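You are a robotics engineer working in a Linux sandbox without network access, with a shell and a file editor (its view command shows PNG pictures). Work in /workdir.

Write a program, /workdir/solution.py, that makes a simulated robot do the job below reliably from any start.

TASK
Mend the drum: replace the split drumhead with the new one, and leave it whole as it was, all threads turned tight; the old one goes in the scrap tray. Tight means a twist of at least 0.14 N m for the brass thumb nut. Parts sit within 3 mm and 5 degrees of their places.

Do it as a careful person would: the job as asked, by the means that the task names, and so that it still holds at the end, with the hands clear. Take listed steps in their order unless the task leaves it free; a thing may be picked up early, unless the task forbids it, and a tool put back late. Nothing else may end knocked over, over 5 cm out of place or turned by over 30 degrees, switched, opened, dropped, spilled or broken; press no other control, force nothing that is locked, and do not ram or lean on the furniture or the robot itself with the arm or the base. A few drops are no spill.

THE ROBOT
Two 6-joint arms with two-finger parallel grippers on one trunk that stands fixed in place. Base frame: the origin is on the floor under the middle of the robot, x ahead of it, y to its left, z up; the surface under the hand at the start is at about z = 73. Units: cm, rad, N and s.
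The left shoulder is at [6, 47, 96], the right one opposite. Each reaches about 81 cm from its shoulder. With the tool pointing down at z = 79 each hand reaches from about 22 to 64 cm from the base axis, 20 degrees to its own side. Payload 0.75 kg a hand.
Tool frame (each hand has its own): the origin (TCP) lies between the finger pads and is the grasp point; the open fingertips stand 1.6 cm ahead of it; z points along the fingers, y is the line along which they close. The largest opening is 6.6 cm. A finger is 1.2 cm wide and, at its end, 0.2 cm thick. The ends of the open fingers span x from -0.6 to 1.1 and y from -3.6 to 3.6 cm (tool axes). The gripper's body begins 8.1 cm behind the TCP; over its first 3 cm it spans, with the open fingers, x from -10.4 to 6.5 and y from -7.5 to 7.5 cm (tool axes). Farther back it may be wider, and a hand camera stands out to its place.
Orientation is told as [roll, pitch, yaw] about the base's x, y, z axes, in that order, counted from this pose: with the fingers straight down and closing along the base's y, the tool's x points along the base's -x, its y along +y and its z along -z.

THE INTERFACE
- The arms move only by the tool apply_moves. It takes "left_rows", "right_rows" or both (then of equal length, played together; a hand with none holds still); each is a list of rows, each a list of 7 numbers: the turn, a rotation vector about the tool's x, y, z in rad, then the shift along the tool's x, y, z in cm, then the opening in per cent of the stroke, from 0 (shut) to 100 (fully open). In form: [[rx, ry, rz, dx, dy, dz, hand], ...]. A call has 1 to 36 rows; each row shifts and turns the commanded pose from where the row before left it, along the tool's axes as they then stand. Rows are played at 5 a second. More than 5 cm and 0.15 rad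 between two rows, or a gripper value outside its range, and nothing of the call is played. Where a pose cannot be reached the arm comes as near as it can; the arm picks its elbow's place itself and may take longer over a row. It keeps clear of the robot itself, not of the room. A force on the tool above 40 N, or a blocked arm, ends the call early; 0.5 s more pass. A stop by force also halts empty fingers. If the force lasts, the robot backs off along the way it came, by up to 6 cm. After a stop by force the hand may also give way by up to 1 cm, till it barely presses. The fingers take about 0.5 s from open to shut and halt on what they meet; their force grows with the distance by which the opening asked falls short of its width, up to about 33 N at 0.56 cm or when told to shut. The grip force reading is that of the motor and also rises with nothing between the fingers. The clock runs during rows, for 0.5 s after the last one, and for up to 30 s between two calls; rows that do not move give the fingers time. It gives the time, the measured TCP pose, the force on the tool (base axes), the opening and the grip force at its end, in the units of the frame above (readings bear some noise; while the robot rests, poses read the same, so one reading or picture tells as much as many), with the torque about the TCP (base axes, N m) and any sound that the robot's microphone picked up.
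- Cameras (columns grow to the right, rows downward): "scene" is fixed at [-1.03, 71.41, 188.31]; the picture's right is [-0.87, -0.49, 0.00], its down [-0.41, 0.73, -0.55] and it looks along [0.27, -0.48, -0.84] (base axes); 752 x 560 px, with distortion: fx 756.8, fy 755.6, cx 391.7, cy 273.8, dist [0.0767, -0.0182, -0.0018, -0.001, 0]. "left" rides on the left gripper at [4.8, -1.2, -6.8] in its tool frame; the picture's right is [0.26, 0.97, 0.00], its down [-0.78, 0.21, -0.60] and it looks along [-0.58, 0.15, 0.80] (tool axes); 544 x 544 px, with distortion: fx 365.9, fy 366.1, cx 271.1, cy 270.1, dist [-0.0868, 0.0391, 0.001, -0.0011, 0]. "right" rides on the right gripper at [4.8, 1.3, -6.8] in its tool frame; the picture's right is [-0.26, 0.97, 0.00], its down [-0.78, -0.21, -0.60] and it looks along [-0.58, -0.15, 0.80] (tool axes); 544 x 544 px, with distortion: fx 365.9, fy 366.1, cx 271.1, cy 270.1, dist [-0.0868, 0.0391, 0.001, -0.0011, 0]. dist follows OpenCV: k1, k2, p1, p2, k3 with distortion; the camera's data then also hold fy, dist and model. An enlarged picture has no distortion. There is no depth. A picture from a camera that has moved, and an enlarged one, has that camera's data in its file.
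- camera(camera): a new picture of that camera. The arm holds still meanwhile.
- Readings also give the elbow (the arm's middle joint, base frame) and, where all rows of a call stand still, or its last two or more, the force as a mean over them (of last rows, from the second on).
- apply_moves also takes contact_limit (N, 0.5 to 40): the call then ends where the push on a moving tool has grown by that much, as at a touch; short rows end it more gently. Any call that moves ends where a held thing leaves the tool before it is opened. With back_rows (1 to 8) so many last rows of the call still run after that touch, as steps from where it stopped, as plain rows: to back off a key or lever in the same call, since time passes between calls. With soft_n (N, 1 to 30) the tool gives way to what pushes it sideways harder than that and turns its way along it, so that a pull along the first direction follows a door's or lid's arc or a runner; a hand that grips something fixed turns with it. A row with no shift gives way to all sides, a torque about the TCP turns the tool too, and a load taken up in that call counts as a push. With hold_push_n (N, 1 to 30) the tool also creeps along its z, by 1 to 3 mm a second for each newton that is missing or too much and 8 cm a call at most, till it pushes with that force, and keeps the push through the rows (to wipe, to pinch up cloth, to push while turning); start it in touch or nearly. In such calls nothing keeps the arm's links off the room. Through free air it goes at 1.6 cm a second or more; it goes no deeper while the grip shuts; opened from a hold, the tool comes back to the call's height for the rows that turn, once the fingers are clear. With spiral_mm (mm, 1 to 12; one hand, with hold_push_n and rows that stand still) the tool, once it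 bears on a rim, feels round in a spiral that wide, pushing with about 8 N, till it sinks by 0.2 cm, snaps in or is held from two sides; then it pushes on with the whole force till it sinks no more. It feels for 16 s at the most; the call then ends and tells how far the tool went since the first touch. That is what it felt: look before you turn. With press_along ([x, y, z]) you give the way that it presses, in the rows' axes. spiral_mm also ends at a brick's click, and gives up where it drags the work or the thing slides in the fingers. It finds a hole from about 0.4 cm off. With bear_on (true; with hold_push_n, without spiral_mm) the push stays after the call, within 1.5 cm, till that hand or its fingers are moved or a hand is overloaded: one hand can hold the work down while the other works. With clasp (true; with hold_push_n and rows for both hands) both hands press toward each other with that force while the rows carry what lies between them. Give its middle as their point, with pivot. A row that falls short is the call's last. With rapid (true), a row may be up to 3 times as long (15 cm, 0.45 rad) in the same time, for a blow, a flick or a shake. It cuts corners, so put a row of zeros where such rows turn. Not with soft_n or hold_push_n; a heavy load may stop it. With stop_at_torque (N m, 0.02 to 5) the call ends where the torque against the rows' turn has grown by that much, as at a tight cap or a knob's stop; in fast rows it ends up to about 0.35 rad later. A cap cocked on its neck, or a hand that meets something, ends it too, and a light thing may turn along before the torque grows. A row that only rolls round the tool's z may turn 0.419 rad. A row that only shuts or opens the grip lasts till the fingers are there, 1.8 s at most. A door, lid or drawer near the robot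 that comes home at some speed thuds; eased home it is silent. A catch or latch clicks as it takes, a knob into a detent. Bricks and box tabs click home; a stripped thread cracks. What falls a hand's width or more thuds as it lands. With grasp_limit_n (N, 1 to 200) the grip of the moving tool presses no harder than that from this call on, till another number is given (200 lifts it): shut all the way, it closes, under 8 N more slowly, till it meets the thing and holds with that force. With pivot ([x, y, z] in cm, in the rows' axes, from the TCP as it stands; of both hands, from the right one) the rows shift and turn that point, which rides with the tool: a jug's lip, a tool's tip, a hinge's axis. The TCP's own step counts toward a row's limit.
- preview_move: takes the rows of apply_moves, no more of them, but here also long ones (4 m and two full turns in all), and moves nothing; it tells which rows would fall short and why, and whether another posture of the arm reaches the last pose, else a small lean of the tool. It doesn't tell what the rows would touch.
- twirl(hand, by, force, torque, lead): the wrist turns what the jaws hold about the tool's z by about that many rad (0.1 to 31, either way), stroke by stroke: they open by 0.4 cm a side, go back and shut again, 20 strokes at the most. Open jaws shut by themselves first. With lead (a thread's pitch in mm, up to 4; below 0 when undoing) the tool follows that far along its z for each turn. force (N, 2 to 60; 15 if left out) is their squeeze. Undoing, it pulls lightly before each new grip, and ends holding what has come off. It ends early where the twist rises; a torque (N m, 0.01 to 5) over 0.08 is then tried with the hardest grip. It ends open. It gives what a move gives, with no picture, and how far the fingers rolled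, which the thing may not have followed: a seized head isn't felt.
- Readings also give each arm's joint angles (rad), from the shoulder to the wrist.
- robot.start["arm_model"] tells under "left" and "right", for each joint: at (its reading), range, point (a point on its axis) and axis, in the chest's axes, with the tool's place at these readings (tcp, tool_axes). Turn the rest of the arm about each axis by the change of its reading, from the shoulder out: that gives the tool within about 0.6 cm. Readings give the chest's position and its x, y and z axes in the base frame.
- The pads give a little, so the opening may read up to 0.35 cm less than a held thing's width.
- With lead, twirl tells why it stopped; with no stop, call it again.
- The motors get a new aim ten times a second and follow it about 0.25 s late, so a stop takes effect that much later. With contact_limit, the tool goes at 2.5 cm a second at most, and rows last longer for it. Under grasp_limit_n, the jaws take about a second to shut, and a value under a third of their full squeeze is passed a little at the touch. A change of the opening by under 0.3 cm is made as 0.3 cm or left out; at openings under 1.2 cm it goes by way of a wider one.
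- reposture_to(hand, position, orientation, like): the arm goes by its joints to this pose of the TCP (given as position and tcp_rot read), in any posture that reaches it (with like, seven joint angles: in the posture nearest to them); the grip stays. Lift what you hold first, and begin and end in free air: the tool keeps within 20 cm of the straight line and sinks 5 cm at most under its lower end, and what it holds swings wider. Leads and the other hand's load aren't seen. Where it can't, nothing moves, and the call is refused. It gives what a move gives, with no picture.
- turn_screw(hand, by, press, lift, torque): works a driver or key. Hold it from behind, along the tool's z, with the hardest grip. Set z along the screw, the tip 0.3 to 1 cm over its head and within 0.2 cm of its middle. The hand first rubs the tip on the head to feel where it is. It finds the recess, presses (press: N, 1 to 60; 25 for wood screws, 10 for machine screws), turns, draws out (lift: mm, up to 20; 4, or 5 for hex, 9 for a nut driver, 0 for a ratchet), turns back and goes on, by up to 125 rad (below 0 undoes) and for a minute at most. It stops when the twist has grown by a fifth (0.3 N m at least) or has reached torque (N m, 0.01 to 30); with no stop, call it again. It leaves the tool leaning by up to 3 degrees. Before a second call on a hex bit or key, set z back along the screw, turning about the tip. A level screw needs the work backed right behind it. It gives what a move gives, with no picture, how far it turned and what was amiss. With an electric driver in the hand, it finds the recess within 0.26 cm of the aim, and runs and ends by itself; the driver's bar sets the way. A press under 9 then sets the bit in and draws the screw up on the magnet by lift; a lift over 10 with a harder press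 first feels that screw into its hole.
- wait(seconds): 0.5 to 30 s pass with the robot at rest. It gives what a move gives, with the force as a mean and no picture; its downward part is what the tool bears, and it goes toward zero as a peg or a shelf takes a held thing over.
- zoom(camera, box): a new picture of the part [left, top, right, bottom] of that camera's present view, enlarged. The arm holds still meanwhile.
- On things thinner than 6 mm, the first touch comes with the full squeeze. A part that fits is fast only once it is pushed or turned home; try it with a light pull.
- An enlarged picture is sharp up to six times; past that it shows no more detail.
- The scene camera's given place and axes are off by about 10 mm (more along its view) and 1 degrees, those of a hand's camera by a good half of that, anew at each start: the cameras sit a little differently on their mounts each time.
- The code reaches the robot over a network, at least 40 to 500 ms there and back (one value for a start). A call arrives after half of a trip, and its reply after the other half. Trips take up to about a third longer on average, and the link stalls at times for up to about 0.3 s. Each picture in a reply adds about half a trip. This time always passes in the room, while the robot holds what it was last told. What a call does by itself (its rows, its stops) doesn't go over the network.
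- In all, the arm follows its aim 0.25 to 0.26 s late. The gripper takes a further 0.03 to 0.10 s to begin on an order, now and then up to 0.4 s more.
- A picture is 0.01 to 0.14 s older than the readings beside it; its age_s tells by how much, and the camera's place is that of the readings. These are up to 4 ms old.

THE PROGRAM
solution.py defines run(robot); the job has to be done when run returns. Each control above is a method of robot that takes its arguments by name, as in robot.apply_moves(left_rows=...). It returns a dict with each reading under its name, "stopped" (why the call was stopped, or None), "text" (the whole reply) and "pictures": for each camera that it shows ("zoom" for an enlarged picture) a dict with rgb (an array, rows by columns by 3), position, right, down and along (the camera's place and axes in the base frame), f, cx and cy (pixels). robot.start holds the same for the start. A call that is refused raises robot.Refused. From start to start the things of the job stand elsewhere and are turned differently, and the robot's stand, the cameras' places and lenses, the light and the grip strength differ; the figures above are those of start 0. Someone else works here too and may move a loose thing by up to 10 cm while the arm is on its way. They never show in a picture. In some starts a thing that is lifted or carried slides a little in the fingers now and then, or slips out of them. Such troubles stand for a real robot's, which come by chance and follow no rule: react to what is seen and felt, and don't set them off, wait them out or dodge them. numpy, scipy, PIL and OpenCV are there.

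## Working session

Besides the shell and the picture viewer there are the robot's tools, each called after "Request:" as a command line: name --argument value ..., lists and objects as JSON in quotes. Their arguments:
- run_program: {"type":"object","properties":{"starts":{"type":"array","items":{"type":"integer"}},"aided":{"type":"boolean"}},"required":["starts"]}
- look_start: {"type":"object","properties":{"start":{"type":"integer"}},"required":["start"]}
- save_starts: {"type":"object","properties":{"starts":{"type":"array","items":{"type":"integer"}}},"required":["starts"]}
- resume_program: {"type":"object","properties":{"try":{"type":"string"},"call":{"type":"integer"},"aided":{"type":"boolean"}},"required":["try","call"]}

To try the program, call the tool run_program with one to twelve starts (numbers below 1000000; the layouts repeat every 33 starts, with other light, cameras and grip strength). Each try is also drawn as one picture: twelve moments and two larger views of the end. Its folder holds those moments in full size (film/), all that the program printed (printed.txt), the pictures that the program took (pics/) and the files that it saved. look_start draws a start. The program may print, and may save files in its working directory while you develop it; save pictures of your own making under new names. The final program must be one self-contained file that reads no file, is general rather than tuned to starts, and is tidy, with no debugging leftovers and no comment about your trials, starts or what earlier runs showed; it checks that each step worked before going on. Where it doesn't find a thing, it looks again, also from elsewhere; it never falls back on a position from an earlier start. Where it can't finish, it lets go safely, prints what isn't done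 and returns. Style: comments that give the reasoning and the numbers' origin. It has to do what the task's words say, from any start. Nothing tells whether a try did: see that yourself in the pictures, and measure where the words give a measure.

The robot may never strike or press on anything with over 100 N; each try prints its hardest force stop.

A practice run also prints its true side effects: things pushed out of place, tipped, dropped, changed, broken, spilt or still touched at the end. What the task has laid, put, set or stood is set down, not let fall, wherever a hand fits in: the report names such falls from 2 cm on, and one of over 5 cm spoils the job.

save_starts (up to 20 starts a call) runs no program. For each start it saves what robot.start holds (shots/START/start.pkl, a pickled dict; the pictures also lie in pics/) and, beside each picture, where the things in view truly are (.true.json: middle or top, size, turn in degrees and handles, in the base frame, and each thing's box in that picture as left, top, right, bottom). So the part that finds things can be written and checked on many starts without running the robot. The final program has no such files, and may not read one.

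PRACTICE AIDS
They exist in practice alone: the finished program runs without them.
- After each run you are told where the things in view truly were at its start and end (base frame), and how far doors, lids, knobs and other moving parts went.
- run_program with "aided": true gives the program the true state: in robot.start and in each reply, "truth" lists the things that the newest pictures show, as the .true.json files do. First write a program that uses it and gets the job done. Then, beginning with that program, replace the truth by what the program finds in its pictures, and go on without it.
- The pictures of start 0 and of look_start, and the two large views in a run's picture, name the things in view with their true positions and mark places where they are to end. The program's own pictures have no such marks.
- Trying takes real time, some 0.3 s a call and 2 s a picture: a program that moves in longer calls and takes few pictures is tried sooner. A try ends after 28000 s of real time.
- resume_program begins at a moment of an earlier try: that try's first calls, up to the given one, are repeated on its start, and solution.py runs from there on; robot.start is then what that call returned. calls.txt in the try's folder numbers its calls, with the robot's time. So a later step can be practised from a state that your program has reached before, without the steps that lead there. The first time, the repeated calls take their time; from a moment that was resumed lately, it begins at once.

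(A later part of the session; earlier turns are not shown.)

```bash
cd /workdir; cat parts/40_workshop.py parts/50_shift.py parts/90_run.py
```

```text
# ---------------------------------------------------------------- seeing and getting about

NEAREST, REACH = 26.0, 56.0  # level distances from a shoulder between which the fingers work straight down
APART = 17.0                 # between the two hands' axes; at 11 the robot's own guard steps in
MOVED = 13.0                 # how far from its last place a loose thing is looked for
# The share of its edges that a thing has to show: to be measured by, to be found anew, and to be
# known again where it just was. Most show 0.9; other things than the one sought give 0.5 at most.
CLEAR, SEEN, GLIMPSED = 0.72, 0.66, 0.55


class Workshop:
    """Both arms, what is known of the table, and how far the drum is taken apart."""

    # Bearing toward the robot's middle, distance from the shoulder and lean of each survey view.
    SURVEY = [(1.1, 28, 0.05), (0.8, 40, 0.25), (0.0, 36, 0.25), (0.15, 22, -0.1)]
    # Distance, lean, yaw and roll of the calibration views: they turn each wrist joint both ways.
    CALIBRATION = [(32, 0.1, 0, 0), (27, 0, -0.8, 0), (27, 0, 0.8, 0),
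                   (24, 0.5, 0, 0), (26, 0.1, 0, 0.3), (26, 0.1, 0, -0.3)]
    # Distance and lean of the views from which one hand watches the other at work, the best first.
    LOOKOUTS = [(27, 0.1), (27, 0.25), (31, 0.25), (31, 0.4), (36, 0.4), (36, 0.55), (42, 0.55), (48, 0.6)]

    def __init__(self, robot):
        self.arms = [Arm(robot, side, robot.start) for side in ("left", "right")]
        self.nuts = {k: 0.0 for k in range(6)}  # those on their studs, and how high above the ear
        self.hoop_on = self.head_on = True
        self.bench = None
        self.amiss = []  # what has gone wrong without stopping the job

    @property
    def drum_shape(self):
        return drum_shape(self.nuts, self.hoop_on, self.head_on)

    def other(self, arm):
        return self.arms[1 - self.arms.index(arm)]

    @staticmethod
    def home(arm):
        return arm.posture(downward([24, arm.sign * 42, 108], 0))

    def survey(self):
        """Calibrate both arms on the drum, then map the table with the same pictures."""
        for arm in self.arms:
            arm.swing(self.home(arm))
        for height in (112, 118):
            shots = []
            for arm in self.arms:
                for inward, distance, lean in self.SURVEY:
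                    yaw = -arm.sign * inward
                    place = arm.chain.shoulder * [1, 1, 0] + heading(yaw) * distance + UP * height
                    arm.swing(arm.posture(pose(place, rot(UP * yaw) @ rot([0, -lean, 0]) @ TOOL_DOWN)))
                    shots.append((arm, arm.picture()))
            drum = self.best_of(shots, self.drum_shape, TABLE, tilt=0.06, rise=2)
            drum = None if drum is None else self.calibrate(drum, shots)
            if drum is None:
                continue
            self.drum = Thing(drum, EAR_END, EAR_TOP + NUT_H + 0.7)
            head = self.best_of(shots, HEAD, TABLE - 0.5, others=[self.drum])  # its rest is lower than the shell
            tray = self.best_of(shots, TRAY, TABLE, others=[self.drum])
            if head is not None and tray is not None:
                self.new_head, self.tray = Thing(head, RING_R, SKIN - 0.5), Thing(tray, TRAY_HALF, TRAY_TOP, True)
                self.drum_home = Thing(drum, EAR_END, 0.0)
                self.bench = Bench(bare_table([s for _, s in shots]), [self.drum, self.new_head, self.tray])
                LOG('bench', drum[:2, 3], head[:2, 3], tray[:2, 3], self.bench.near, self.bench.right, self.bench.left)  #dbg
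                return
        raise Trouble("the drum, the new head and the tray were not all found")

    def best_of(self, shots, shape, z, **options):
        """The level pose from the nearest of the shots that show the shape well, or None."""
        found = []
        for arm, shot in shots:
            self.place_shot(arm, shot)
            fit = find(shot, shape, flat(45, 0, z), 100, **options)
            if fit.share > 0.8:
                found.append((norm(fit.T[:3, 3] - shot.T[:3, 3]) - 100 * fit.share, len(found), fit.T))
        return levelled(min(found)[2], z) if found else None

    @staticmethod
    def place_shot(arm, shot):
        """Give a shot taken with open fingers the pose that the newest calibration tells."""
        T = arm.chain.forward(shot.q + arm.offset)[0]
        shot.T, shot.hidden[:] = T @ arm.mount, 0
        for hull in finger_hulls(STROKE):
            shot.hide(apply(T, hull))

    def calibrate(self, drum, shots):
        """Returns the drum's pose, or None. The views are taken anew if they disagree, as they do
        where the drum is moved meanwhile."""
        for _ in range(3):
            calibration = Calibration(self.arms, drum)
            for arm in self.arms:
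                for i, (distance, lean, yaw, roll) in enumerate(self.CALIBRATION):
                    postures = (arm.posture(arm.viewing(drum[:3, 3] + UP * 6, distance, lean + more, yaw, roll))
                                for more in (0, 0.15, 0.3, 0.45, 0.6))
                    q = next((q for q in postures if q is not None), None)
                    if q is None:
                        continue
                    arm.swing(q)
                    shot = arm.picture()
                    if i < 3 and calibration.add_fingers(arm, shot):
                        calibration.solve()
                    self.place_shot(arm, shot)
                    shots.append((arm, shot))
                    fit = find(shot, self.drum_shape, drum, MOVED, tilt=0.06, rise=2)
                    if fit.share > CLEAR:
                        fit = fit_edges([shot], self.drum_shape, fit.T, [2, 2, 2, 0.06, 0.06, 0.1], (6, 4))
                        calibration.add_drum(arm, shot, fit)
                        drum = calibration.solve()
                    LOG('cal', arm.side, i, round(fit.share, 2), fit.count, untwist(inv(drum) @ fit.T))  #dbg
                arm.swing(self.home(arm))
            LOG('cal', calibration.x, (calibration.residuals(calibration.x) ** 2).sum())  #dbg
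            if calibration.sound():
                return drum
        return None

    def clearance(self, arm, T, besides=()):
        fingers = [[0, side * (arm.opening * STROKE / 200 + 0.3), TIP] for side in (1, -1)]
        return self.bench.clearance(apply(T, np.vstack([GRIPPER, fingers, arm.load])), besides)

    def go(self, arm, q, width=None, pace=1.0, company=False):
        """Swing to q through free air, by a higher way where the direct one passes too close.
        The other arm makes way first, unless its company is wanted."""
        other = self.other(arm)
        if not company and np.abs(other.q - self.home(other)).max() > 0.2:
            self.go(other, self.home(other), company=True)
        A, B = (arm.chain.forward(x + arm.offset)[0] for x in (arm.q, q))
        ends = [(T[:3, 3], self.clearance(arm, T) - 0.2) for T in (A, B)]

        def clear(T):  # by 2.5 cm, as the arm trails and sags; by less only near an end that is tight itself
            return self.clearance(arm, T) > min(2.5, *(room + 0.15 * max(norm(T[:3, 3] - p) - 3, 0) for p, room in ends))

        for rise, inward in ((0, 0), (3, 0), (6, 0), (3, 8), (6, 8), (10, 0), (10, 12), (16, 12)):
            stops = [self.raised(arm, arm.q, rise), self.raised(arm, q, rise), q] if rise else [q]
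            if inward:
                stops.insert(1, self.raised(arm, (arm.q + q) / 2, rise, inward))
            way = [a + (b - a) * t for a, b in zip([arm.q] + stops, stops) for t in np.linspace(0.05, 1, 20)]
            if all(clear(arm.chain.forward(x + arm.offset)[0]) for x in way):
                break
        else:
            stops = [self.raised(arm, arm.q, 10), self.home(arm), self.raised(arm, q, 10), q]
        LOG('go', arm.side, B[:3, 3], 'rise', rise, len(stops), round(min(r for _, r in ends), 1))  #dbg
        return arm.swing(*stops, width=width, pace=pace)

    @staticmethod
    def raised(arm, q, rise, inward=0.0):
        """The posture that much higher and nearer; drawn in more where it would be out of reach."""
        T = arm.chain.forward(q + arm.offset)[0]
        for more in (0.0, 0.3, 0.6, 1.0):
            higher = arm.solve(shifted(T, rise * UP - (inward + more * rise) * heading(arm.toward(T[:3, 3]))), q)
            if higher is not None:
                return higher
        return q

    def view(self, arm, target, distance, yaw=0.0, **options):
        """Take the hand to where it sees the target; returns the picture, or None."""
        for lean in (0, 0.15, -0.15, 0.3, -0.3, 0.45, 0.6, 0.75):
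            T = arm.viewing(target, distance, lean, yaw)
            q = arm.posture(T) if self.clearance(arm, T) > 3 else None
            if q is not None:
                self.go(arm, q, None if len(arm.load) else STROKE, **options)
                return arm.look()
        return None

    def locate(self, thing, shape, name, arm=None, **looseness):
        """Bring a thing's pose up to date, from farther and farther off until it is seen. Returns
        the pose as fitted, with its tilt and height, and the picture."""
        arm = arm or min(self.arms, key=lambda a: a.distance(thing.at))
        others = [t for t in self.bench.things if t.half > REST_R and t.gap(thing.at) > 0]
        for looker, distance, yaw in ((arm, 27, 0), (arm, 38, 0.5), (self.other(arm), 38, 0), (arm, 42, -0.5)):
            within = MOVED if distance < 30 else 2 * MOVED
            shot = self.view(looker, thing.at + UP * shape.height, distance, yaw)
            if shot is None:
                continue
            fit = match([shot], shape, thing.T, **looseness)
            if fit.share < 0.85:
                fit = max(fit, find(shot, shape, thing.T, within, others, **looseness), key=lambda f: f.share)
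            keep(shot, name, (shape, fit.T)); LOG('locate', name, round(fit.share, 2), fit.count, untwist(inv(thing.T) @ fit.T))  #dbg
            if fit.share > SEEN:
                thing.T = levelled(fit.T, thing.at[2])
                return fit.T, shot
        raise Trouble(f"the {name} is not to be seen")

    def close_look(self, shot, thing, shape, pivot=ORIGIN, swing=0.0, step=0.1, tilt=0.005, rise=0.12,
                   enough=GLIMPSED):
        """Fit a thing in a picture from close by, where reflections take more of its edges; returns
        its pose as this camera tells it, or None."""
        fit = match_turned(shot, shape, thing.T, pivot, swing, tilt=tilt, rise=rise, step=step)
        keep(shot, 'close', (shape, fit.T)); LOG('close', round(fit.share, 2), fit.count, untwist(inv(thing.T) @ fit.T))  #dbg
        if fit.share < enough or fit.count < 30:
            return None
        thing.T = levelled(fit.T, thing.at[2])
        return fit.T

    def lookout(self, arm, poses):
        """The other arm's posture for seeing the drum, well apart from this hand at these poses, or None."""
        eye, target = self.other(arm), self.drum.at + UP * 6
        shaft = np.outer(np.linspace(-24, TIP, 9), UP)
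        busy = np.vstack([apply(T, shaft) for T in poses])
        for distance, lean in self.LOOKOUTS:
            T = eye.viewing(target, distance, lean)
            apart = np.linalg.norm(apply(T, shaft)[:, None] - busy, axis=-1).min()
            q = eye.posture(T) if apart > APART and self.clearance(eye, T) > 3 else None
            if q is not None:
                return q
        return None

    def watch(self, arm, poses):
        """Take the other hand to its lookout. Whatever it measures near the drum shares its errors
        with its own fit of the drum."""
        q = self.lookout(arm, poses)
        if q is None:
            raise Trouble("the drum cannot be watched by the free hand")
        self.go(self.other(arm), q, STROKE, company=True)

    def watched(self, arm):
        """The other hand's picture, with this hand marked as covering the view."""
        shot = self.other(arm).look()
        arm.picture()  # its pose at about the same moment
        for hull in (*finger_hulls(arm.width), GRIPPER):
            shot.hide(apply(arm.T, hull), 8)
        return shot

    def free_spots(self, arm, near, room, edge, handle=0.0, from_drum=0.0):
        """Places on the table with so much room, the nearest to `near` first. The arm reaches a
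        point that lies `handle` short of each."""
        bench, distance = self.bench, arm.distance(GRID) - handle
        drum = np.minimum(self.drum.gap(GRID), self.drum_home.gap(GRID))
        free = ((bench.room(GRID) > room) & (drum > max(room, from_drum)) & (bench.from_edge(GRID) > edge)
                & (bench.from_clutter(GRID) > max(room + 2, 11)) & (distance > NEAREST) & (distance < REACH - 3))
        spots = GRID[::2, ::2][free[::2, ::2]]
        order = np.argsort(np.linalg.norm(spots - near[:2], axis=1))
        return np.c_[spots[order], np.full(len(order), TABLE)]


# ---------------------------------------------------------------- holding the hoop's wall

HARD = 200.0    # this grasp limit lifts the limit: about 33 N
RUN_FORCE = 18  # this grip slips on a nut's knurl before the drum starts to turn on the table
ROLL = 2.9      # the wrist rolls 3.05 rad either way
WALL_OPEN = 3.0


def holds_wall(arm):
    return 0.1 < arm.width < 0.8


class Dragging(Workshop):
    """The arms stand far apart, so part of the stud circle is beyond both. The drum is then
    drawn nearer and turned by the hoop's wall, and put back afterwards."""

    def wall_grips(self):
        """Each arm with each tool pose (drum's frame) that has the hoop's wall between the pads, with
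        the fingertips a quarter centimetre over the skin; on a headless drum, the shell's wall.
        Midway between two ears the hoop has a slight kink that lets it swivel in the grip, so it is
        taken an eighth of the way to either side."""
        r, z = ((HOOP_IN + HOOP_OUT) / 2, SKIN + 0.25) if self.head_on else (SHELL_R - 0.15, SHELL_TOP - 1.2)
        for arm in self.arms:
            for a in np.add.outer(np.arange(6), (0.375, 0.625)).ravel() * math.pi / 3:
                for side in (1, -1):
                    yield arm, downward(heading(a) * r + UP * (z + TIP), a + side * math.pi / 2) @ pose([-PAD_MIDDLE, 0, 0])

    @staticmethod
    def followed(arm, poses):
        """For how many of these upright tool poses in a row the arm's reach and wrist roll suffice."""
        rolled = np.unwrap([wrap(arm.toward(T[:3, 3]) - bearing(-T[:3, 0])) for T in poses])
        good = (np.abs(rolled) < ROLL - 0.1) & (arm.distance(np.array(poses)[:, :3, 3]) < REACH + 1.5)
        return int(np.r_[good, False].argmin())

    def grip_wall(self, arm, thing, shape, grip, **looseness):
        """Close on the wall of the hoop, on the drum or off it; False where it was not there."""
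        q = arm.posture(shifted(thing.T @ grip, UP * 4))
        if q is None:
            return False
        self.go(arm, q, WALL_OPEN)
        T = self.close_look(arm.look(), thing, shape, **looseness)
        if T is None:
            return False
        G = downward(apply(T, grip[:3, 3]), bearing(-(T @ grip)[:3, 0]))
        arm.move(shifted(G, UP * 1.8), G, step=1.0)
        arm.settle(G, (0.3, 0.2, 0.12))
        arm.hand(0, HARD)
        LOG('wall', arm.side, arm.width, untwist(inv(G) @ arm.T))  #dbg
        if holds_wall(arm):
            return True
        self.let_go(arm, WALL_OPEN)
        return False

    @staticmethod
    def let_go(arm, width):
        arm.hand(width)
        arm.load = NOTHING
        arm.rise(4, 1.5)

    def shift_drum(self, goal):
        for attempt in range(8):
            self.locate(self.drum, self.drum_shape, "drum")
            off = untwist(inv(self.drum.T) @ goal)
            LOG('shift', off, brief(self.arms[0].robot, 'shell'))  #dbg
            if norm(off[:3]) + 8 * abs(off[5]) < 1.5 + 0.5 * attempt:  # small moves get lost in the joints
                return
            way = [blend(self.drum.T, goal, t) for t in np.linspace(0, 1, 21)]

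            def worth(option):
                poses = [T @ option[1] for T in way]
                n = self.followed(option[0], poses)
                return n, -option[0].distance(poses[0][:3, 3]) - option[0].distance(poses[max(n - 1, 0)][:3, 3])

            arm, grip = max(self.wall_grips(), key=worth)
            n = worth((arm, grip))[0]
            if n < 2:
                break
            if self.grip_wall(arm, self.drum, self.drum_shape, grip):
                grip = inv(self.drum.T) @ arm.T
                steps = int((n - 1) / 20 * (norm(off[:3]) + 8 * abs(off[5]))) + 1  # about 1 cm each
                arm.move(*[blend(self.drum.T, way[n - 1], (i + 1) / steps) @ grip for i in range(steps)], step=1.5)
                arm.settle(way[n - 1] @ grip, (0.3, 0.3, 0.5), 0.03, tries=2)
                self.drum.T = levelled(arm.T @ inv(grip), TABLE)
                self.let_go(arm, WALL_OPEN)
        raise Trouble("the drum could not be brought where it was needed")

    @staticmethod
    def workable(arm, P, margin=0.0):
        """Whether the arm can work straight down at these points, clear of the robot's stand."""
        distance = arm.distance(P)
        return np.minimum(np.minimum(distance - NEAREST, REACH - distance), P[..., 0] - PLATFORM_EDGE - 4) > margin

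    def in_reach(self, hands):
        """The studs, each with an arm, that can be worked on now, the nearest first; `hands` lists
        the arms for each. None, where the drum has crept to the table's edge."""
        if self.bench.from_edge(self.drum.at) < SHELL_R + 1:
            return []
        studs = {k: apply(self.drum.T, stud(k)) for k in hands}
        options = [(k, arm) for k in hands for arm in hands[k] if self.workable(arm, studs[k])]
        return sorted(options, key=lambda option: option[1].distance(studs[option[0]]))

    def drum_places(self):
        """The places nearby that the drum can be drawn to in a straight line: with room for the ears,
        the shell well on the table, and the fingers clear of the robot's stand."""
        bench, start = self.bench, self.drum.at[:2]
        places = GRID[np.linalg.norm(GRID - start, axis=-1) < 14]
        ways = start + np.linspace(0, 1, 9)[:, None, None] * (places - start)
        needs = ((bench.room(ways, [self.drum]), EAR_END + 1.5), (bench.from_edge(ways), SHELL_R + 3),
                 (ways[..., 0] - PLATFORM_EDGE, STUD_CIRCLE + 5.5))
        return places[np.all([room.min(0) > min(need, room[0, 0] - 0.5) for room, need in needs], 0)]

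    def bring_in_reach(self, hands):
        """Move the drum to where most of these studs are in reach, by the shortest way there and home."""
        self.locate(self.drum, self.drum_shape, "drum")
        places, start, home = self.drum_places(), self.drum.at, self.drum_home
        there, back = (np.linalg.norm(places - p[:2], axis=1) for p in (start, home.at))
        safe = self.bench.from_edge(places) > SHELL_R + 2
        now, best = bearing(self.drum.T[:3, 0]), (-np.inf,)
        for turn in np.arange(-3.0, 3.01, 0.05):
            count = sum(np.any([self.workable(arm, places + (rot(UP * (now + turn)) @ stud(k))[:2], 1.3)
                                for arm in hands[k]], 0) for k in hands)
            turns = abs(turn) + abs(wrap(now + turn - bearing(home.T[:3, 0])))
            score = 100 * count * safe - there - 1.2 * back - 8 * turns
            score[there + 8 * abs(turn) < 2] = -np.inf  # too small to be made
            best = max(best, (score.max(), *places[score.argmax()], now + turn))
        LOG('bring', best, start, now)  #dbg
        self.shift_drum(flat(best[1], best[2], TABLE, best[3]))


# ---------------------------------------------------------------- the job

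class Job(Tightening):

    def put_drum_back(self):
        self.shift_drum(self.drum_home.T)

    def withdraw(self):
        for arm in self.arms:
            self.go(arm, self.home(arm), STROKE)

    def lay_load(self, arm):
        """Lower whatever the hand carries onto the nearest free spot, and let go of it."""
        load = apply(arm.T, arm.load)
        middle = load.mean(0)
        size = np.linalg.norm((load - middle)[:, :2], axis=1).max()
        for spot in self.free_spots(arm, middle, size + 3, size + 2, size)[::5]:
            G = shifted(arm.T, spot - [*middle[:2], load[:, 2].min()])
            G = shifted(G, UP * max(0.0, TABLE + 1 - apply(G, GRIPPER)[:, 2].min()))
            if self.way_down(arm, G) is not None:
                self.go(arm, self.way_down(arm, G), pace=0.6)
                arm.move(G, step=0.4)
                break
        self.let_go(arm, EDGE_OPEN)

    def stand_down(self):
        """After a step has failed: empty both hands and take them clear, as far as that goes."""
        if self.bench is None:
            return
        try:
            for arm in self.arms:
                if len(arm.load) and arm.width > 0.1:
                    self.lay_load(arm)
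                elif arm.T[2, 3] < TABLE + 12:
                    self.let_go(arm, EDGE_OPEN)
            self.withdraw()
        except (Trouble, self.arms[0].robot.Refused) as trouble:
            print(f"The hands could not be taken clear: {trouble}.")


def run(robot):
    robot = Rec(robot)  #dbg
    job = Job(robot)
    steps = [("look over the table", job.survey),
             ("take the nuts off", job.take_nuts_off),
             ("make room for the hands", job.make_room),
             ("lift the hoop off", job.park_hoop),
             ("lay the split head in the scrap tray", job.scrap_old_head),
             ("seat the new head", job.seat_new_head),
             ("put the hoop back", job.fit_hoop),
             ("put the nuts back", job.put_nuts_on),
             ("tighten the nuts", job.tighten_nuts),
             ("put the drum back in its place", job.put_drum_back),
             ("clear the hands", job.withdraw)]
    for i, (name, step) in enumerate(steps):
        LOG('########', name, robot.t)  #dbg
        try:
            step()
        except (Trouble, robot.Refused) as trouble:
            print(f"Stopped: {trouble}. Not done: {'; '.join(name for name, _ in steps[i:])}.")
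            job.stand_down()
            return
        checkpoint(job, 'STEP ' + name)  #dbg
    print("; ".join(["The drum is mended"] + job.amiss) + ".")
```

```bash
cd /workdir; cat parts/60_nuts.py
```

```text
# ---------------------------------------------------------------- taking the nuts off

PITCH = 0.1      # cm a turn, measured
THREAD = 0.6     # a nut is free once it has risen about this far
OVER_EAR = 1.45  # fingertips over the ear while they turn a nut: about level with the hoop's rim


class Nuts(LooseNuts):

    def see_ear(self, k, shot, step=0.1, swing=0.17):
        """The pose of the ear's top at stud k as this hand's camera tells it, or None."""
        T = self.close_look(shot, self.drum, self.drum_shape, stud(k), swing, step)
        return None if T is None else T @ pose(stud(k) + UP * EAR_TOP)

    def over_stud(self, arm, k, rolled):
        """Take the hand over stud k, check the drum with the camera facing it, and roll the wrist.
        Returns the ear's pose, or None where the stud is out of reach."""
        for _ in range(3):
            p = apply(self.drum.T, stud(k) + UP * (EAR_TOP + 5 + TIP))
            if arm.distance(p) > REACH + 1:
                return None
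            facing = np.clip(wrap(arm.toward(p) - bearing(self.drum.at - p)), -ROLL, ROLL)
            self.go(arm, arm.posture(arm.upright(p, facing)), NUT_OPEN)
            ear = self.see_ear(k, arm.look())
            if ear is not None:
                arm.roll(rolled - arm.rolled)
                return ear
            self.locate(self.drum, self.drum_shape, "drum", arm)
        raise Trouble("a stud is not to be seen from close by")

    def turning_pose(self, arm, k, ear):
        """The pads taper, and at their tips they reach only 1 mm to the far side of the roll axis.
        So the lower the nut, the more it is taken toward the pads' middle; the drum then just
        rides along in a small circle."""
        aside = max(0.0, 0.22 - 0.36 * self.nuts[k])
        return arm.plumb(ear[:3, 3] + UP * (OVER_EAR + TIP)) @ pose([-aside, 0, 0])

    def straddle(self, arm, k, rolled):
        """Bring the open fingers down about the nut on stud k; False where it is out of reach."""
        ear = self.over_stud(arm, k, rolled)
        if ear is None:
            return False
        G = self.turning_pose(arm, k, ear)
        arm.move(shifted(G, UP * 1.8), step=1.5)
        arm.settle(shifted(G, UP * 1.8), (0.25, 0.25, 0.5), tries=3)
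        arm.move(G, step=0.6)
        return True

    def gauge_nut(self, arm, k):
        """From beside the nut, measure how high it stands on its stud. Returns the ear's pose, or
        None where the drum or the nut is not as expected."""
        shot = arm.look()
        ear = self.see_ear(k, shot, 0.06, 0.33)
        if ear is None:
            return None
        nut = search_edges([shot], NUT, ear @ pose(UP * self.nuts[k]), lattice(None, None, (0.5, 0.02)))
        fit = fit_edges([shot], NUT, nut, [0.01, 0.01, 0.3, 0.002, 0.002, 1e-4], (6, 4))
        LOG('   nut', k, round(fit.share, 2), fit.count, 'lift', round((inv(ear) @ fit.T)[2, 3], 3), 'in tool', (inv(arm.T) @ fit.T)[:3, 3], near_truth(arm.robot, 'nut', fit.T), brief(arm.robot, 'shell')[9:])  #dbg
        if fit.share < 0.55:
            return None
        self.nuts[k] = (inv(ear) @ fit.T)[2, 3]
        return ear

    def pinch_nut(self, arm, k, ear, force):
        """With the open fingers about the nut: centre them on it and shut them."""
        arm.settle(self.turning_pose(arm, k, ear), (0.12, 0.25, 0.17))
        return self.close_on_nut(arm, ear[:3, 3] + UP * self.nuts[k], force)

    @staticmethod
    def wind_back(arm, rolled):
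        arm.hand(NUT_OPEN)
        arm.roll(rolled - arm.rolled)

    def nut_is_fast(self, arm, k):
        """A light pull on the gripped nut: while its thread holds, the drum tips about its far edge,
        and the hand goes down again. A free nut stays lifted. None where something else is seen."""
        drum, low = self.close_look(arm.look(), self.drum, self.drum_shape, stud(k), 0.17, 0.06), arm.T
        if drum is None:
            return None
        shape, ear = drum_shape({j: self.nuts[j] for j in self.nuts if j != k}, True, True), stud(k) + UP * EAR_TOP
        for lift in (1.2, 0.6, 0.6):  # the joints' friction may swallow 0.8 of the first
            arm.rise(lift, 0.25)
            shot, step = arm.look(), arm.T[:3, 3] - low[:3, 3]
            shot.hide(nut_corners(arm.T @ pose(arm.nut, TOOL_DOWN)))
            tip = rot(heading(k * math.pi / 3 - math.pi / 2) * step[2] / (STUD_CIRCLE + SHELL_R))
            standing, tipped = (match([shot], shape, T, rise=0.12, step=0.1).share
                                for T in (drum, shifted(drum @ pose(ear, tip) @ pose(-ear), step)))
            keep(shot, 'pull', (shape, drum)); LOG('pull', step, 'shares', round(standing, 2), round(tipped, 2), arm.width, near_truth(arm.robot, 'nut', arm.T), brief(arm.robot, 'shell'))  #dbg
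            if step[2] > 0.55 and standing > max(tipped + 0.08, 0.55) and holds_nut(arm):
                return False
            if step[2] > 0.55 and tipped > standing + 0.08 or step[2] > 1.6:
                break
        arm.move(low, step=0.25)
        if arm.T[2, 3] > low[2, 3] + 0.15:
            arm.sink(arm.T[2, 3] - low[2, 3] + 0.2)
        LOG('back down', arm.T[2, 3] - low[2, 3])  #dbg
        return True if holds_nut(arm) and arm.T[2, 3] < low[2, 3] + 0.3 else None

    def loosen(self, arm, k):
        """Break the gripped nut loose. Its twist is about what the drum's friction on the table
        holds, so the turn is a jerk, which adds the drum's inertia."""
        for _ in range(3):
            before = self.drum.T
            arm.roll(-0.4)
            if self.see_ear(k, arm.look(), swing=0.49) is None:
                return False
            LOG('   break', round(bearing((inv(before) @ self.drum.T)[:3, 0]), 3), brief(arm.robot, 'shell'))  #dbg
            if bearing((inv(before) @ self.drum.T)[:3, 0]) < 0.15:
                return holds_nut(arm)
        return False

    def unscrew(self, arm, k):
        """With the open fingers about the nut: turn it off its stud and lift it."""
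        counted = max(self.nuts[k], 0.0)  # how high the turns alone have brought it
        for stroke in range(12):
            ear = self.gauge_nut(arm, k)
            tight = self.nuts[k] < (PITCH / 2 if stroke else 2 * PITCH)
            if ear is None or not self.pinch_nut(arm, k, ear, HARD if tight else RUN_FORCE):
                return False
            if tight and not self.loosen(arm, k):
                return False
            if arm.roll(-ROLL - arm.rolled) or not holds_nut(arm):
                return False
            self.nuts[k] += PITCH * ROLL / math.pi
            counted += PITCH * ROLL / math.pi
            if counted > THREAD + PITCH and self.nuts[k] > THREAD - PITCH / 2:
                fast = self.nut_is_fast(arm, k)
                if fast is None:
                    return False
                if not fast:
                    del self.nuts[k]
                    arm.rise(2, 0.5)
                    self.see_held_nut(arm, arm.picture())
                    return True
            self.wind_back(arm, ROLL)
        return False

    def leave_stud(self, arm, k):
        """Let go at stud k and look at the drum. It may have turned about that stud by more than
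        its own symmetry tells; returns by how much."""
        self.let_go(arm, NUT_OPEN)
        before = self.drum.T
        self.locate(self.drum, self.drum_shape, "drum")
        if norm(self.drum.at - before[:3, 3]) > 3:
            self.drum.T = min((self.drum.T @ flat(0, 0, 0, j * math.pi / 3) for j in range(6)),
                              key=lambda T: norm(apply(T, stud(k)) - apply(before, stud(k))))
        return bearing((inv(before) @ self.drum.T)[:3, 0])

    def give_up_on(self, arm, k):
        """After a failure at stud k: let go, and see whether its nut is still on it."""
        LOG('!! give up', k, arm.width)  #dbg
        self.leave_stud(arm, k)
        foot = apply(self.drum.T, stud(k) + UP * (EAR_TOP + self.nuts[k]))
        shot = self.view(arm, foot + UP * KNURL, 22) or self.view(self.other(arm), foot, 36)
        head = shot.covered(foot + NUT_PARTS[1])
        if not any((patch & head).sum() > 0.4 * head.sum() for patch in brass_patches(shot)):
            del self.nuts[k]
            self.retrieve(k, foot)

    def take_nuts_off(self):
        for _ in range(20):
            hands = {k: self.arms for k in self.nuts}
            if not self.in_reach(hands):
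                self.bring_in_reach(hands)
                continue
            k, arm = self.in_reach(hands)[0]
            LOG('#### nut', k, arm.side, arm.robot.t)  #dbg
            if not self.straddle(arm, k, ROLL):
                continue
            if not self.unscrew(arm, k):
                self.give_up_on(arm, k)
            elif holds_nut(arm):
                self.park_nut(arm, k)
            else:
                self.retrieve(k, arm.T[:3, 3])
            checkpoint(self, f'nut {k} off')  #dbg
            if not self.nuts:
                return
        raise Trouble("a nut does not come off")
```

```bash
cd /workdir; cat parts/55_loose.py | grep -v '#dbg$'; grep -h -o "stopped.*" runs/06[34]*/log.txt 2>/dev/null | sed 's/[0-9.]\+/N/g' | sort | uniq -c | sort -rn | head; grep -n "STOP\|stopped" dev/dbg.py
```

```text
# ---------------------------------------------------------------- nuts off their studs

NUT_OPEN = 3.1                                     # clears the nut's head by half a centimetre
KNURL = (NECK_H + NUT_H) / 2                       # the middle of a nut's head
NUT_GRIP = TIP + 0.85                              # how far the TCP stands over a held nut's foot
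LIES_AT = (1.22, math.pi / 2)                      # a fallen nut rests on neck and head, or on its head
LEAN = 0.7                                         # the hand's body then just clears the table
NUT_PARTS = [np.array([heading(a) * r + UP * z for a in np.arange(16) * math.pi / 8 for z in zs])
             for r, zs in ((NECK_R, (0, NECK_H)), (NUT_R, (NECK_H, NUT_H - 0.05)))]


def holds_nut(arm):
    return 1.85 < arm.width < 2.3


def nut_corners(T):
    return apply(T, np.vstack(NUT_PARTS))


def resting(p, tilt, yaw):
    """The pose of a nut that is tilted toward yaw and rests with its head's middle over p."""
    T = pose(R=rot(UP * yaw) @ rot([0, tilt, 0])) @ pose(-UP * KNURL)
    return shifted(T, p - UP * nut_corners(T)[:, 2].min())


def leaning(nut, yaw, lean, turn, depth=0.5):
    """The tool pose that leans toward yaw and has the nut's head so far behind its fingertips."""
    R = rot(UP * yaw) @ rot([0, lean, 0]) @ rot(UP * turn) @ TOOL_DOWN
    return pose(apply(nut, UP * KNURL), R) @ pose([-PAD_MIDDLE, 0, depth - TIP])


def overlap(shot, patch, T):
    """Shift the nut at T level until its silhouette lies on the patch; returns the share that
    the two have in common, and the pose."""
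    def middle(mask):
        m = cv2.moments(mask, True)
        return shot.on_plane(np.array([m["m10"], m["m01"]]) / (m["m00"] + 1e-9), apply(T, UP * KNURL)[2])[0]

    T = shifted(T, middle(patch) - apply(T, UP * KNURL))
    for _ in range(2):
        drawn = shot.covered(*(apply(T, part) for part in NUT_PARTS)) & (shot.hidden == 0)
        T = shifted(T, (middle(patch) - middle(drawn)) * drawn.any())
    return (drawn & patch).sum() / (drawn | patch).sum(), T


class LooseNuts(Dragging):

    def __init__(self, robot):
        super().__init__(robot)
        self.parked = {}  # the nuts that stand on the table, by their studs

    @staticmethod
    def close_on_nut(arm, foot, force):
        """Shut the fingers on the nut whose foot is at that place; they centre it between them.
        They open again where they meet something else."""
        arm.nut = apply(inv(arm.T), foot) * [1, 0, 1]
        arm.hand(0, force)
        if holds_nut(arm):
            return True
        arm.hand(NUT_OPEN)
        return False

    @staticmethod
    def see_held_nut(arm, shot):
        """Measure where the held nut sits, in a shot with the fingers not masked. False where it is
        gone, cannot be made out, or has slid to the edge of the pads."""
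        if not holds_nut(arm):
            arm.load = NOTHING
            return False
        fits = []
        for slid in (0.0, 1.0):
            nut = arm.T @ pose(arm.nut + UP * slid, TOOL_DOWN)
            found = search_edges([shot], NUT, nut, lattice((0.5, 0.04), (0.12, 0.04), (0.6, 0.04)))
            fits.append(fit_edges([shot], NUT, found, [0.5, 0.5, 0.5, 0.002, 0.002, 1e-4], (6, 4, 4)))
        fit = fits[fits[1].share > fits[0].share + 0.05]
        if fit.share > 0.6:
            arm.nut = apply(inv(arm.T), fit.T[:3, 3])
        arm.load = nut_corners(pose(arm.nut, TOOL_DOWN))
        return fit.share > 0.7 and abs(arm.nut[0] - PAD_MIDDLE) < 0.55 and arm.nut[2] < NUT_GRIP + 0.5

    def set_nut_down(self, arm, G):
        """The nut stands on a narrow neck and falls if the hand strains against it, so it is
        barely let touch, and the fingers open slowly."""
        arm.move(shifted(G, UP * 0.7), step=1.0)
        arm.move(shifted(G, -UP * 0.05), step=0.2)
        if arm.T[2, 3] > G[2, 3] + 0.15:
            arm.sink(arm.T[2, 3] - G[2, 3])
        arm.wrist([[0.0] * 6 + [100 * width / STROKE] for width in (2.5, 2.5, 2.5, NUT_OPEN)])
        self.let_go(arm, NUT_OPEN)

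    def upright_grip(self, arm, p):
        """The upright tool pose for a nut standing at p that leaves the hand most room, and that room."""
        def room(G):
            return min(self.bench.clearance(apply(G, GRIPPER)), 2.5)
        G = max((arm.upright(p + UP * NUT_GRIP, r) for r in (0, 0.8, -0.8, 1.6, -1.6, 2.4, -2.4)), key=room)
        return G, room(G)

    def note_parked(self, k, nut):
        self.parked[k], nut.top = nut, NUT_H + 1  # the least touch fells it
        self.bench.things.append(nut)

    def park_nut(self, arm, k):
        """Stand the held nut, which is stud k's, at this arm's end of the table, out of the work's way."""
        end = np.array([self.bench.near + 12, (self.bench.left if arm.sign > 0 else self.bench.right) - 14 * arm.sign])
        grips = (self.upright_grip(arm, spot) for spot in self.free_spots(arm, end, 4.2, 8.5, from_drum=9))
        G = next((G for G, room in grips if room > 1.5), None)
        if G is None:
            raise Trouble("there is no room on the table for a nut")
        self.go(arm, arm.posture(shifted(G, UP * 3)))
        self.see_held_nut(arm, arm.picture())
        if holds_nut(arm):
            nut = Thing(flat(G[0, 3], G[1, 3], TABLE), NUT_R, NUT_H)
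            self.set_nut_down(arm, arm.plumb(nut.at) @ pose(-arm.nut))
            if self.close_look(arm.look(), nut, NUT, enough=0.75) is not None:
                self.note_parked(k, nut)
                return
        self.retrieve(k, arm.T[:3, 3])

    def fetch_nut(self, arm, k):
        """Pick stud k's nut off the table. Where that fails, it is left standing for another try."""
        nut = self.parked.pop(k)
        self.go(arm, arm.posture(shifted(self.upright_grip(arm, nut.at)[0], UP * 3.5)), NUT_OPEN)
        self.bench.things.remove(nut)
        if self.close_look(arm.look(), nut, NUT, enough=0.75) is not None:
            G = arm.plumb(nut.at + UP * NUT_GRIP)
            arm.move(shifted(G, UP * 1.8), step=1.0)
            arm.settle(shifted(G, UP * 1.8), (0.25, 0.25, 0.5), tries=3)
            arm.move(G, step=0.6)
            T = self.close_look(arm.look(), nut, NUT, step=0.06, rise=0.15)
            if T is not None:
                arm.settle(arm.plumb(T[:3, 3] + UP * NUT_GRIP) @ pose([-0.14, 0, 0]), (0.08, 0.15, 0.17))
                self.close_on_nut(arm, T[:3, 3], HARD)
            arm.rise(3)
            if self.see_held_nut(arm, arm.picture()):
                return True
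        if holds_nut(arm):
            self.park_nut(arm, k)
        else:
            self.retrieve(k, nut.at)
        return False

    def strays(self, shot):
        """The patches in the shot that are nuts, but none of those accounted for; each with the
        place under it, on the table or on the drum's skin."""
        known = [nut.at for nut in self.parked.values()]
        known += [apply(self.drum.T, stud(k) + UP * (EAR_TOP + lift)) for k, lift in self.nuts.items()]
        rest = NUT_PARTS[0] * [REST_R / NECK_R, REST_R / NECK_R, REST_TOP / NECK_H] + [*self.new_head.at[:2], TABLE]
        explained = shot.covered(rest, *(p + NUT_PARTS[1] for p in known))  # the wooden rest has their colour
        for patch in brass_patches(shot):
            if (patch & explained).sum() > 0.15 * patch.sum():
                continue
            share, T = overlap(shot, patch, flat(0, 0, TABLE + SKIN))
            if norm((T[:3, 3] - self.drum.at)[:2]) > HOOP_IN:
                share, T = overlap(shot, patch, flat(0, 0, TABLE))
            p = T[:3, 3]
            if share > 0.55 and self.bench.from_clutter(p) > 0 and min(a.distance(p) for a in self.arms) < REACH + 12:
                yield p, patch

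    def spot_nut(self, near):
        """Look about `near`, then in wider and wider rings, for a stray nut; returns its place."""
        self.locate(self.drum, self.drum_shape, "drum")
        near = np.r_[near[:2], TABLE]
        rings = [near + heading(2 * math.pi * i / n) * r for r, n in ((0, 1), (14, 4), (30, 8)) for i in range(n)]
        for target in (p for p in rings if self.bench.from_edge(p) > -5):
            for arm in sorted(self.arms, key=lambda a: a.distance(target)):
                shot = self.view(arm, target, 36)
                places = [] if shot is None else [p for p, _ in self.strays(shot)]
                if places:
                    return min(places, key=lambda p: norm(p - near))
        raise Trouble("a nut has got lost")

    def see_nut(self, p):
        """How the stray nut at p rests, from two sides close by: its tilt, yaw and place, or None."""
        arm, views = min(self.arms, key=lambda a: a.distance(p)), []
        for yaw in (0.8, -0.8, 0.0, 1.6, -1.6):
            shots = (self.view(arm, p + UP, distance, yaw) for distance in (16, 21))
            shot = next((shot for shot in shots if shot is not None), None)
            found = [] if shot is None else [(q, patch) for q, patch in self.strays(shot) if norm(q - p) < 2.5]
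            if found:
                p, patch = min(found, key=lambda f: norm(f[0] - p))
                views.append((shot, patch))
            if len(views) == 2:
                break
        else:
            return None
        options = []
        for tilt, yaw in [(0, 0), (math.pi, 0)] + [(t, y) for t in LIES_AT for y in np.arange(48) * math.pi / 24]:
            shares, poses = zip(*(overlap(shot, patch, resting(p, tilt, yaw)) for shot, patch in views))
            A, B = (apply(T, UP * KNURL)[:2] for T in poses)
            options.append((sum(shares) - 0.1 * norm(A - B), tilt, yaw, (*(A + B) / 2, p[2])))
        _, tilt, yaw, p = max(options)
        return tilt, yaw, np.array(p)

    def way_down(self, arm, G):
        """The posture 5 cm over the tool pose G, or None where the hand has no room or reach there."""
        if self.bench.clearance(apply(G, GRIPPER)) < 0.6:
            return None
        return arm.through([shifted(G, UP * 5), G])

    def stray_grips(self, tilt, yaw, p):
        """The ways to grip a stray nut: first across its head, those ahead that allow most righting;
        for a lying one last from any side, which does only for laying it elsewhere."""
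        def sides(arm):
            return arm.toward(p) + math.pi + np.array([0, 0.8, -0.8, 1.6, -1.6])

        arms = sorted(self.arms, key=lambda a: a.distance(p))
        leans = LEAN * np.array([1, 0.5, 0, -0.5, -1] if tilt else [0, 0.5, 1])
        options = [(arm, toward, lean) for lean in leans for arm in arms
                   for toward in ([yaw] if tilt in LIES_AT else sides(arm))]
        options += [(arm, toward, lean) for lean in (0, LEAN / 2, LEAN) for arm in arms for toward in sides(arm)]
        for arm, toward, lean in options:
            for turn in (0, math.pi):
                G = leaning(resting(p, tilt, yaw), toward, lean, turn)
                tips = apply(G, [[PAD_MIDDLE, side * 2.2, TIP] for side in (1, -1)])
                if (p[2] > TABLE + 1 or self.bench.room(tips).min() > 0) and self.way_down(arm, G) is not None:
                    yield arm, toward, lean, turn

    def right_nut(self, tilt, yaw, p):
        """Take a stray nut with the hand leaning one way and set it down in the open with the hand
        leaning the other way. From within 0.36 rad of upright it rocks onto its foot; where that
        cannot be reached, it is laid so that it can next time. Returns where it is then."""
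        arm, toward, lean, turn = next(self.stray_grips(tilt, yaw, p), [None] * 4)
        if arm is None:
            if self.drum.gap(p) > 8:
                raise Trouble("a stray nut cannot be gripped")
            self.shift_drum(shifted(self.drum.T, unit((self.drum.at - p) * [1, 1, 0]) * 6))
            return p
        nut = resting(p, tilt, yaw)
        self.go(arm, self.way_down(arm, leaning(nut, toward, lean, turn)), 3.6)
        shot = arm.look()
        for q, patch in self.strays(shot):
            if norm(q - p) < 1.5:
                nut = overlap(shot, patch, nut)[1]
        depth = 0.5 if tilt < math.pi else 0.3 - 0.45 * abs(lean)  # an upturned nut's head lies on the table
        G = leaning(nut, toward, lean, turn, depth)
        arm.move(shifted(G, UP * 1.5), step=1.0)
        arm.move(G, step=0.4)
        arm.settle(G, (0.2, 0.3, 0.2), point=UP * TIP)
        if arm.hand(0, HARD) < NECK_R:
            arm.hand(NUT_OPEN)
        arm.rise(3)
        if arm.opening or arm.width < NECK_R:
            return p
        arm.load = nut_corners(inv(G) @ nut)
        least = max(tilt - lean - LEAN, 0.0)
        new_tilt = least if tilt not in LIES_AT or (toward == yaw and least < 0.25) else tilt
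        for spot in self.free_spots(arm, arm.chain.shoulder + heading(0) * 36, 7, 7, from_drum=9)[::7]:
            for toward in arm.toward(spot) + np.array([1.57, -1.57, 2.4, -2.4]):
                G = leaning(resting(spot, new_tilt, toward), toward, lean + new_tilt - tilt, turn, depth)
                later = [leaning(resting(spot, math.pi / 2, toward + a), toward + a, LEAN, 0) for a in (-0.2, 0.2)]
                if all(self.way_down(arm, T) is not None for T in [G] + (later if new_tilt > 0.25 else [])):
                    self.go(arm, self.way_down(arm, G))
                    if arm.width < NECK_R:
                        arm.load = NOTHING
                        return (p + spot) / 2
                    self.set_nut_down(arm, G)
                    return spot
        raise Trouble("there is no room on the table for a nut")

    def retrieve(self, k, near):
        """Find stud k's nut, which has slipped, fallen or been moved, and get it to stand in reach."""
        for arm in self.arms:
            arm.load = NOTHING
        for _ in range(7):
            near = self.spot_nut(near)
            rest = self.see_nut(near)
            if rest is None:
                continue
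            tilt, _, p = rest
            if (tilt == 0 and p[2] < TABLE + 1 and self.bench.room(p) > 2.5
                    and any(a.distance(p) < REACH - 1 and self.upright_grip(a, p)[1] > 1 for a in self.arms)):
                self.note_parked(k, Thing(flat(*p), NUT_R, NUT_H))
                return
            near = self.right_nut(*rest)
        raise Trouble("a stray nut could not be stood up")
    132 stopped in row N (right hand): the torque grew by the amount asked; the commanded pose is now the measured one | stopped in row N (right hand): the torque grew by the amount asked; the commanded pose is now the measured one
     55 stopped in row N (left hand): the torque grew by the amount asked; the commanded pose is now the measured one | stopped in row N (left hand): the torque grew by the amount asked; the commanded pose is now the measured one
     24 stopped in row N (right hand): the held thing left the tool; the commanded pose is now the measured one | stopped in row N (right hand): the held thing left the tool; the commanded pose is now the measured one
     12 stopped in row N (right hand): it sank and bears again, or is held from two sides; the commanded pose is now the measured one | the right tool went since the first touch: [N, -N, -N] / stopped in row N (right hand): it sank and bears again, or is held from two sides; the commanded pose is now the measured one
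     11 stopped in row N (right hand): it sank and bears again, or is held from two sides; the commanded pose is now the measured one | the right tool went since the first touch: [-N, -N, -N] / stopped in row N (right hand): it sank and bears again, or is held from two sides; the commanded pose is now the measured one
      9 stopped in row N (right hand): it sank and bears again, or is held from two sides; the commanded pose is now the measured one | the right tool went since the first touch: [-N, N, -N] / stopped in row N (right hand): it sank and bears again, or is held from two sides; the commanded pose is now the measured one
      5 stopped in row N (left hand): the force on the tool passed its limit at N N (the readings are from after the stop); the commanded pose is now the measured one | stopped in row N (left hand): the force on the tool passed its limit at N N (the readings are from after the stop); the commanded pose is now the measured one
      2 stopped in row N (left hand): the held thing left the tool; the commanded pose is now the measured one | stopped in row N (left hand): the held thing left the tool; the commanded pose is now the measured one
      2 stopped in row N (left hand): it sank and bears again, or is held from two sides; the commanded pose is now the measured one | the left tool went since the first touch: [N, N, -N] / stopped in row N (left hand): it sank and bears again, or is held from two sides; the commanded pose is now the measured one
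15:            if r['stopped'] or extra: LOG('   call', s.n, name, '|', r['stopped'], '|', ' / '.join(extra))
```

```bash
cd /workdir; cat /tmp/st3.py; python3 /tmp/st3.py 064 69 70 71 | cut -c1-220 | head -90; grep -n "def rel_yaw" -A8 dev/dbg.py
```

```text
import re,glob,numpy as np,math,sys
W=lambda a:(a+180)%360-180
tot={}
for f in sorted(glob.glob('runs/%s_start*/log.txt'%sys.argv[1])):
    L=open(f).read().split('\n'); prev=None; out=[]; cur=[]; rnd=None; k=None; turn={}
    for l in L:
        if l.startswith('#### round'): rnd=l.split()[2]; out.append('ROUND')
        m=re.match(r'#### tighten (\d)',l)
        if m: k=m[1]
        m=re.match(r'\s*(jerk|seat (?:True|False)) (\S+) (\S+) (\S+) rel (\S+) shell (\S+)',l)
        if m:
            rel,sh=float(m[5]),float(m[6])
            if m[1]=='jerk' and prev:
                cur.append('%d/%d:%d'%(-W(rel-prev[0]),-W(sh-prev[1]),100*float(m[3])))
                turn[rnd,k]=turn.get((rnd,k),0)-W(rel-prev[0])
            prev=(rel,sh)
        if l.startswith('along'): out.append(k+' '+' '.join(cur)+' | '+l[6:]); cur=[]
    print(f[5:16],[int(v) for (r,k),v in turn.items() if r=='False'],[int(v) for (r,k),v in turn.items() if r=='True'], len(out)-2)
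    if f[14:16] in sys.argv[2:]: print('\n'.join('   '+o for o in out))
064_start63 [13, 42, 51, 28, 2, 38] [19, 10, 0, 1, 0, 14] 17
064_start69 [21, 139, 10, 22, 10, 13] [1, 3, 10, 3, 7, 30] 16
   ROUND
   2 13/0:24 1/0:18 5/5:17 2/11:14 | 0 -0.02
   0 14/0:9 14/0:13 14/1:15 14/0:19 14/0:23 14/0:19 14/0:25 14/0:24 13/1:28 13/1:17 1/11:11 | 0 -0.0
   3 1/0:27 6/2:35 3/1:23 0/0:19 0/7:23 0/2:20 | 2 -0.04
   1 13/0:21 5/0:11 1/1:30 3/12:14 | 0 0.0
   3 0/0:24 0/7:16 | 0 -0.01
   4 9/3:26 0/3:28 0/0:35 1/10:40 | 0 -0.01
   5 13/0:15 0/10:25 | 0 -0.0
   ROUND
   2 0/0:19 1/4:18 0/13:23 | 0 -0.0
   3 2/6:37 0/2:23 1/1:33 0/8:28 | 0 0.0
   4 1/3:23 1/2:30 0/0:32 0/2:30 1/0:27 | 2 0.03
   4 0/0:20 7/2:28 | 0 -0.01
   1 0/3:24 0/0:19 1/2:27 1/0:20 0/0:18 | 4 -0.0
   1 0/2:25 0/2:26 1/0:28 0/3:27 | 0 0.0
   5 0/3:26 0/0:15 0/0:34 0/0:30 0/0:33 0/0:17 | 3 -0.04
   5 7/1:26 0/0:15 0/0:41 0/0:9 0/0:33 | 0 -0.0
   0 13/0:12 12/0:36 3/0:28 1/0:26 0/4:21 1/0:20 -1/1:32 1/0:27 | 0 0.0
064_start70 [16, 43, 66, 13, 52, 14] [41, 2, 0, 0, 65, 4] 14
   ROUND
   1 7/2:21 7/5:28 1/3:30 1/0:11 | 0 0.03
   2 6/0:15 11/1:24 9/2:28 8/5:21 6/8:17 3/11:20 | 0 0.01
   0 13/0:18 13/1:18 14/0:26 12/2:21 1/0:9 8/0:28 5/9:15 | 0 0.0
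   3 13/0:20 | 0 -0.2
   5 12/0:20 0/0:22 12/0:24 12/1:32 13/1:32 3/6:25 0/0:12 0/1:34 | 0 0.0
   4  | 7 -0.44
   4 14/0:8 | 0 -0.1
   ROUND
   0 14/0:5 12/0:14 4/0:22 8/2:37 2/2:24 0/1:25 0/7:28 1/2:28 0/2:24 | 0 0.0
   2 0/7:28 1/3:28 0/0:26 0/8:21 1/1:8 | 0 0.01
   1 0/11:10 | 0 0.01
   5 1/2:37 0/3:18 0/0:25 -1/3:28 0/0:27 | 3 -0.01
   5 0/0:23 0/4:33 0/0:10 0/3:32 | 0 0.0
   3 13/0:8 14/0:16 14/0:20 13/0:36 4/0:25 0/0:28 7/6:27 0/1:31 | 0 0.03
   4 3/5:23 0/0:21 1/5:28 | 0 -0.09
064_start71 [10, 5, 26, 19, 56, 37] [0, 1, 41, 4, 1, 24] 18
   ROUND
   0 6/1:27 4/8:20 | 0 -0.0
   3 6/0:23 -1/2:31 0/13:23 | 0 0.01
   5 4/0:18 12/1:33 7/6:11 3/10:11 | 0 -0.0
   1 7/1:15 2/0:23 1/5:24 1/0:18 | 5 0.02
   1 1/1:26 4/4:30 1/2:20 0/1:27 2/1:4 0/0:-7 | 1 -0.02
   1 0/12:8 | 0 -0.01
   4 11/0:12 10/0:20 14/0:28 10/2:33 9/4:17 0/2:22 1/0:25 1/9:20 | 0 0.01
   2 7/0:19 11/0:27 10/2:28 7/3:31 1/3:27 1/0:28 -1/1:6 | 2 0.03
   2 1/8:34 | 0 -0.0
   ROUND
   2 0/6:18 0/11:11 | 0 -0.0
   0 1/1:13 0/7:19 0/14:14 | 0 0.17
   1 14/0:5 14/0:15 4/0:20 5/3:33 3/4:31 0/0:16 1/3:36 0/1:19 0/0:17 | 3 0.01
   1 0/6:16 0/14:11 | 0 -0.01
   3 3/2:28 1/11:13 | 0 0.0
   5 0/2:22 0/1:22 | 5 0.0
   5 0/4:38 1/1:11 0/1:31 0/0:17 | 3 -0.01
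   5 0/4:36 -1/3:21 1/0:23 | 0 -0.0
   4 13/0:34 3/0:13 1/1:33 5/6:28 1/3:26 0/0:30 1/3:33 0/2:28 | 0 0.0
064_start72 [17, 27, 65, 20, 14, 64] [32, 99, 0, 35, 1, 2] 17
064_start73 [21, 127, 17, 5, 13, 37] [0, 16, 49] 11
064_start74 [18, 51, 97, 11, 3, 62] [0, 44, 0, 0, 22, 24] 14
064_start75 [17, 178, 4, 23, 18, 74] [0, 1, 33, 0, 7, 18] 18
064_start76 [19, 45, 98, 20, 96, 14] [63, 0, 3, 40, 0, 3] 16
064_start77 [19, 30, 10, 6, 10, 7] [10, 13, 0, 7, 12, 1] 21
064_start78 [] [] -2
064_start79 [12, 55, 39, 66, 65, 5] [1, 128, 0, 1, 35, 1] 15
60:def rel_yaw(arm):
61-    robot = arm.robot
62-    if not robot.truth: return ''
63-    robot.camera(camera=arm.side)
64-    t = [t for t in things(robot, 'nut') if 'centre' in t]; s = things(robot, 'shell')
65-    if not t or not s: return ''
66-    t = min(t, key=lambda t: norm(np.array(t['centre'][:2]) - arm.T[:2, 3]))
67-    return f"rel {wrap(t['yaw'] - s[0]['yaw'], 360)} shell {s[0]['yaw']}"
```

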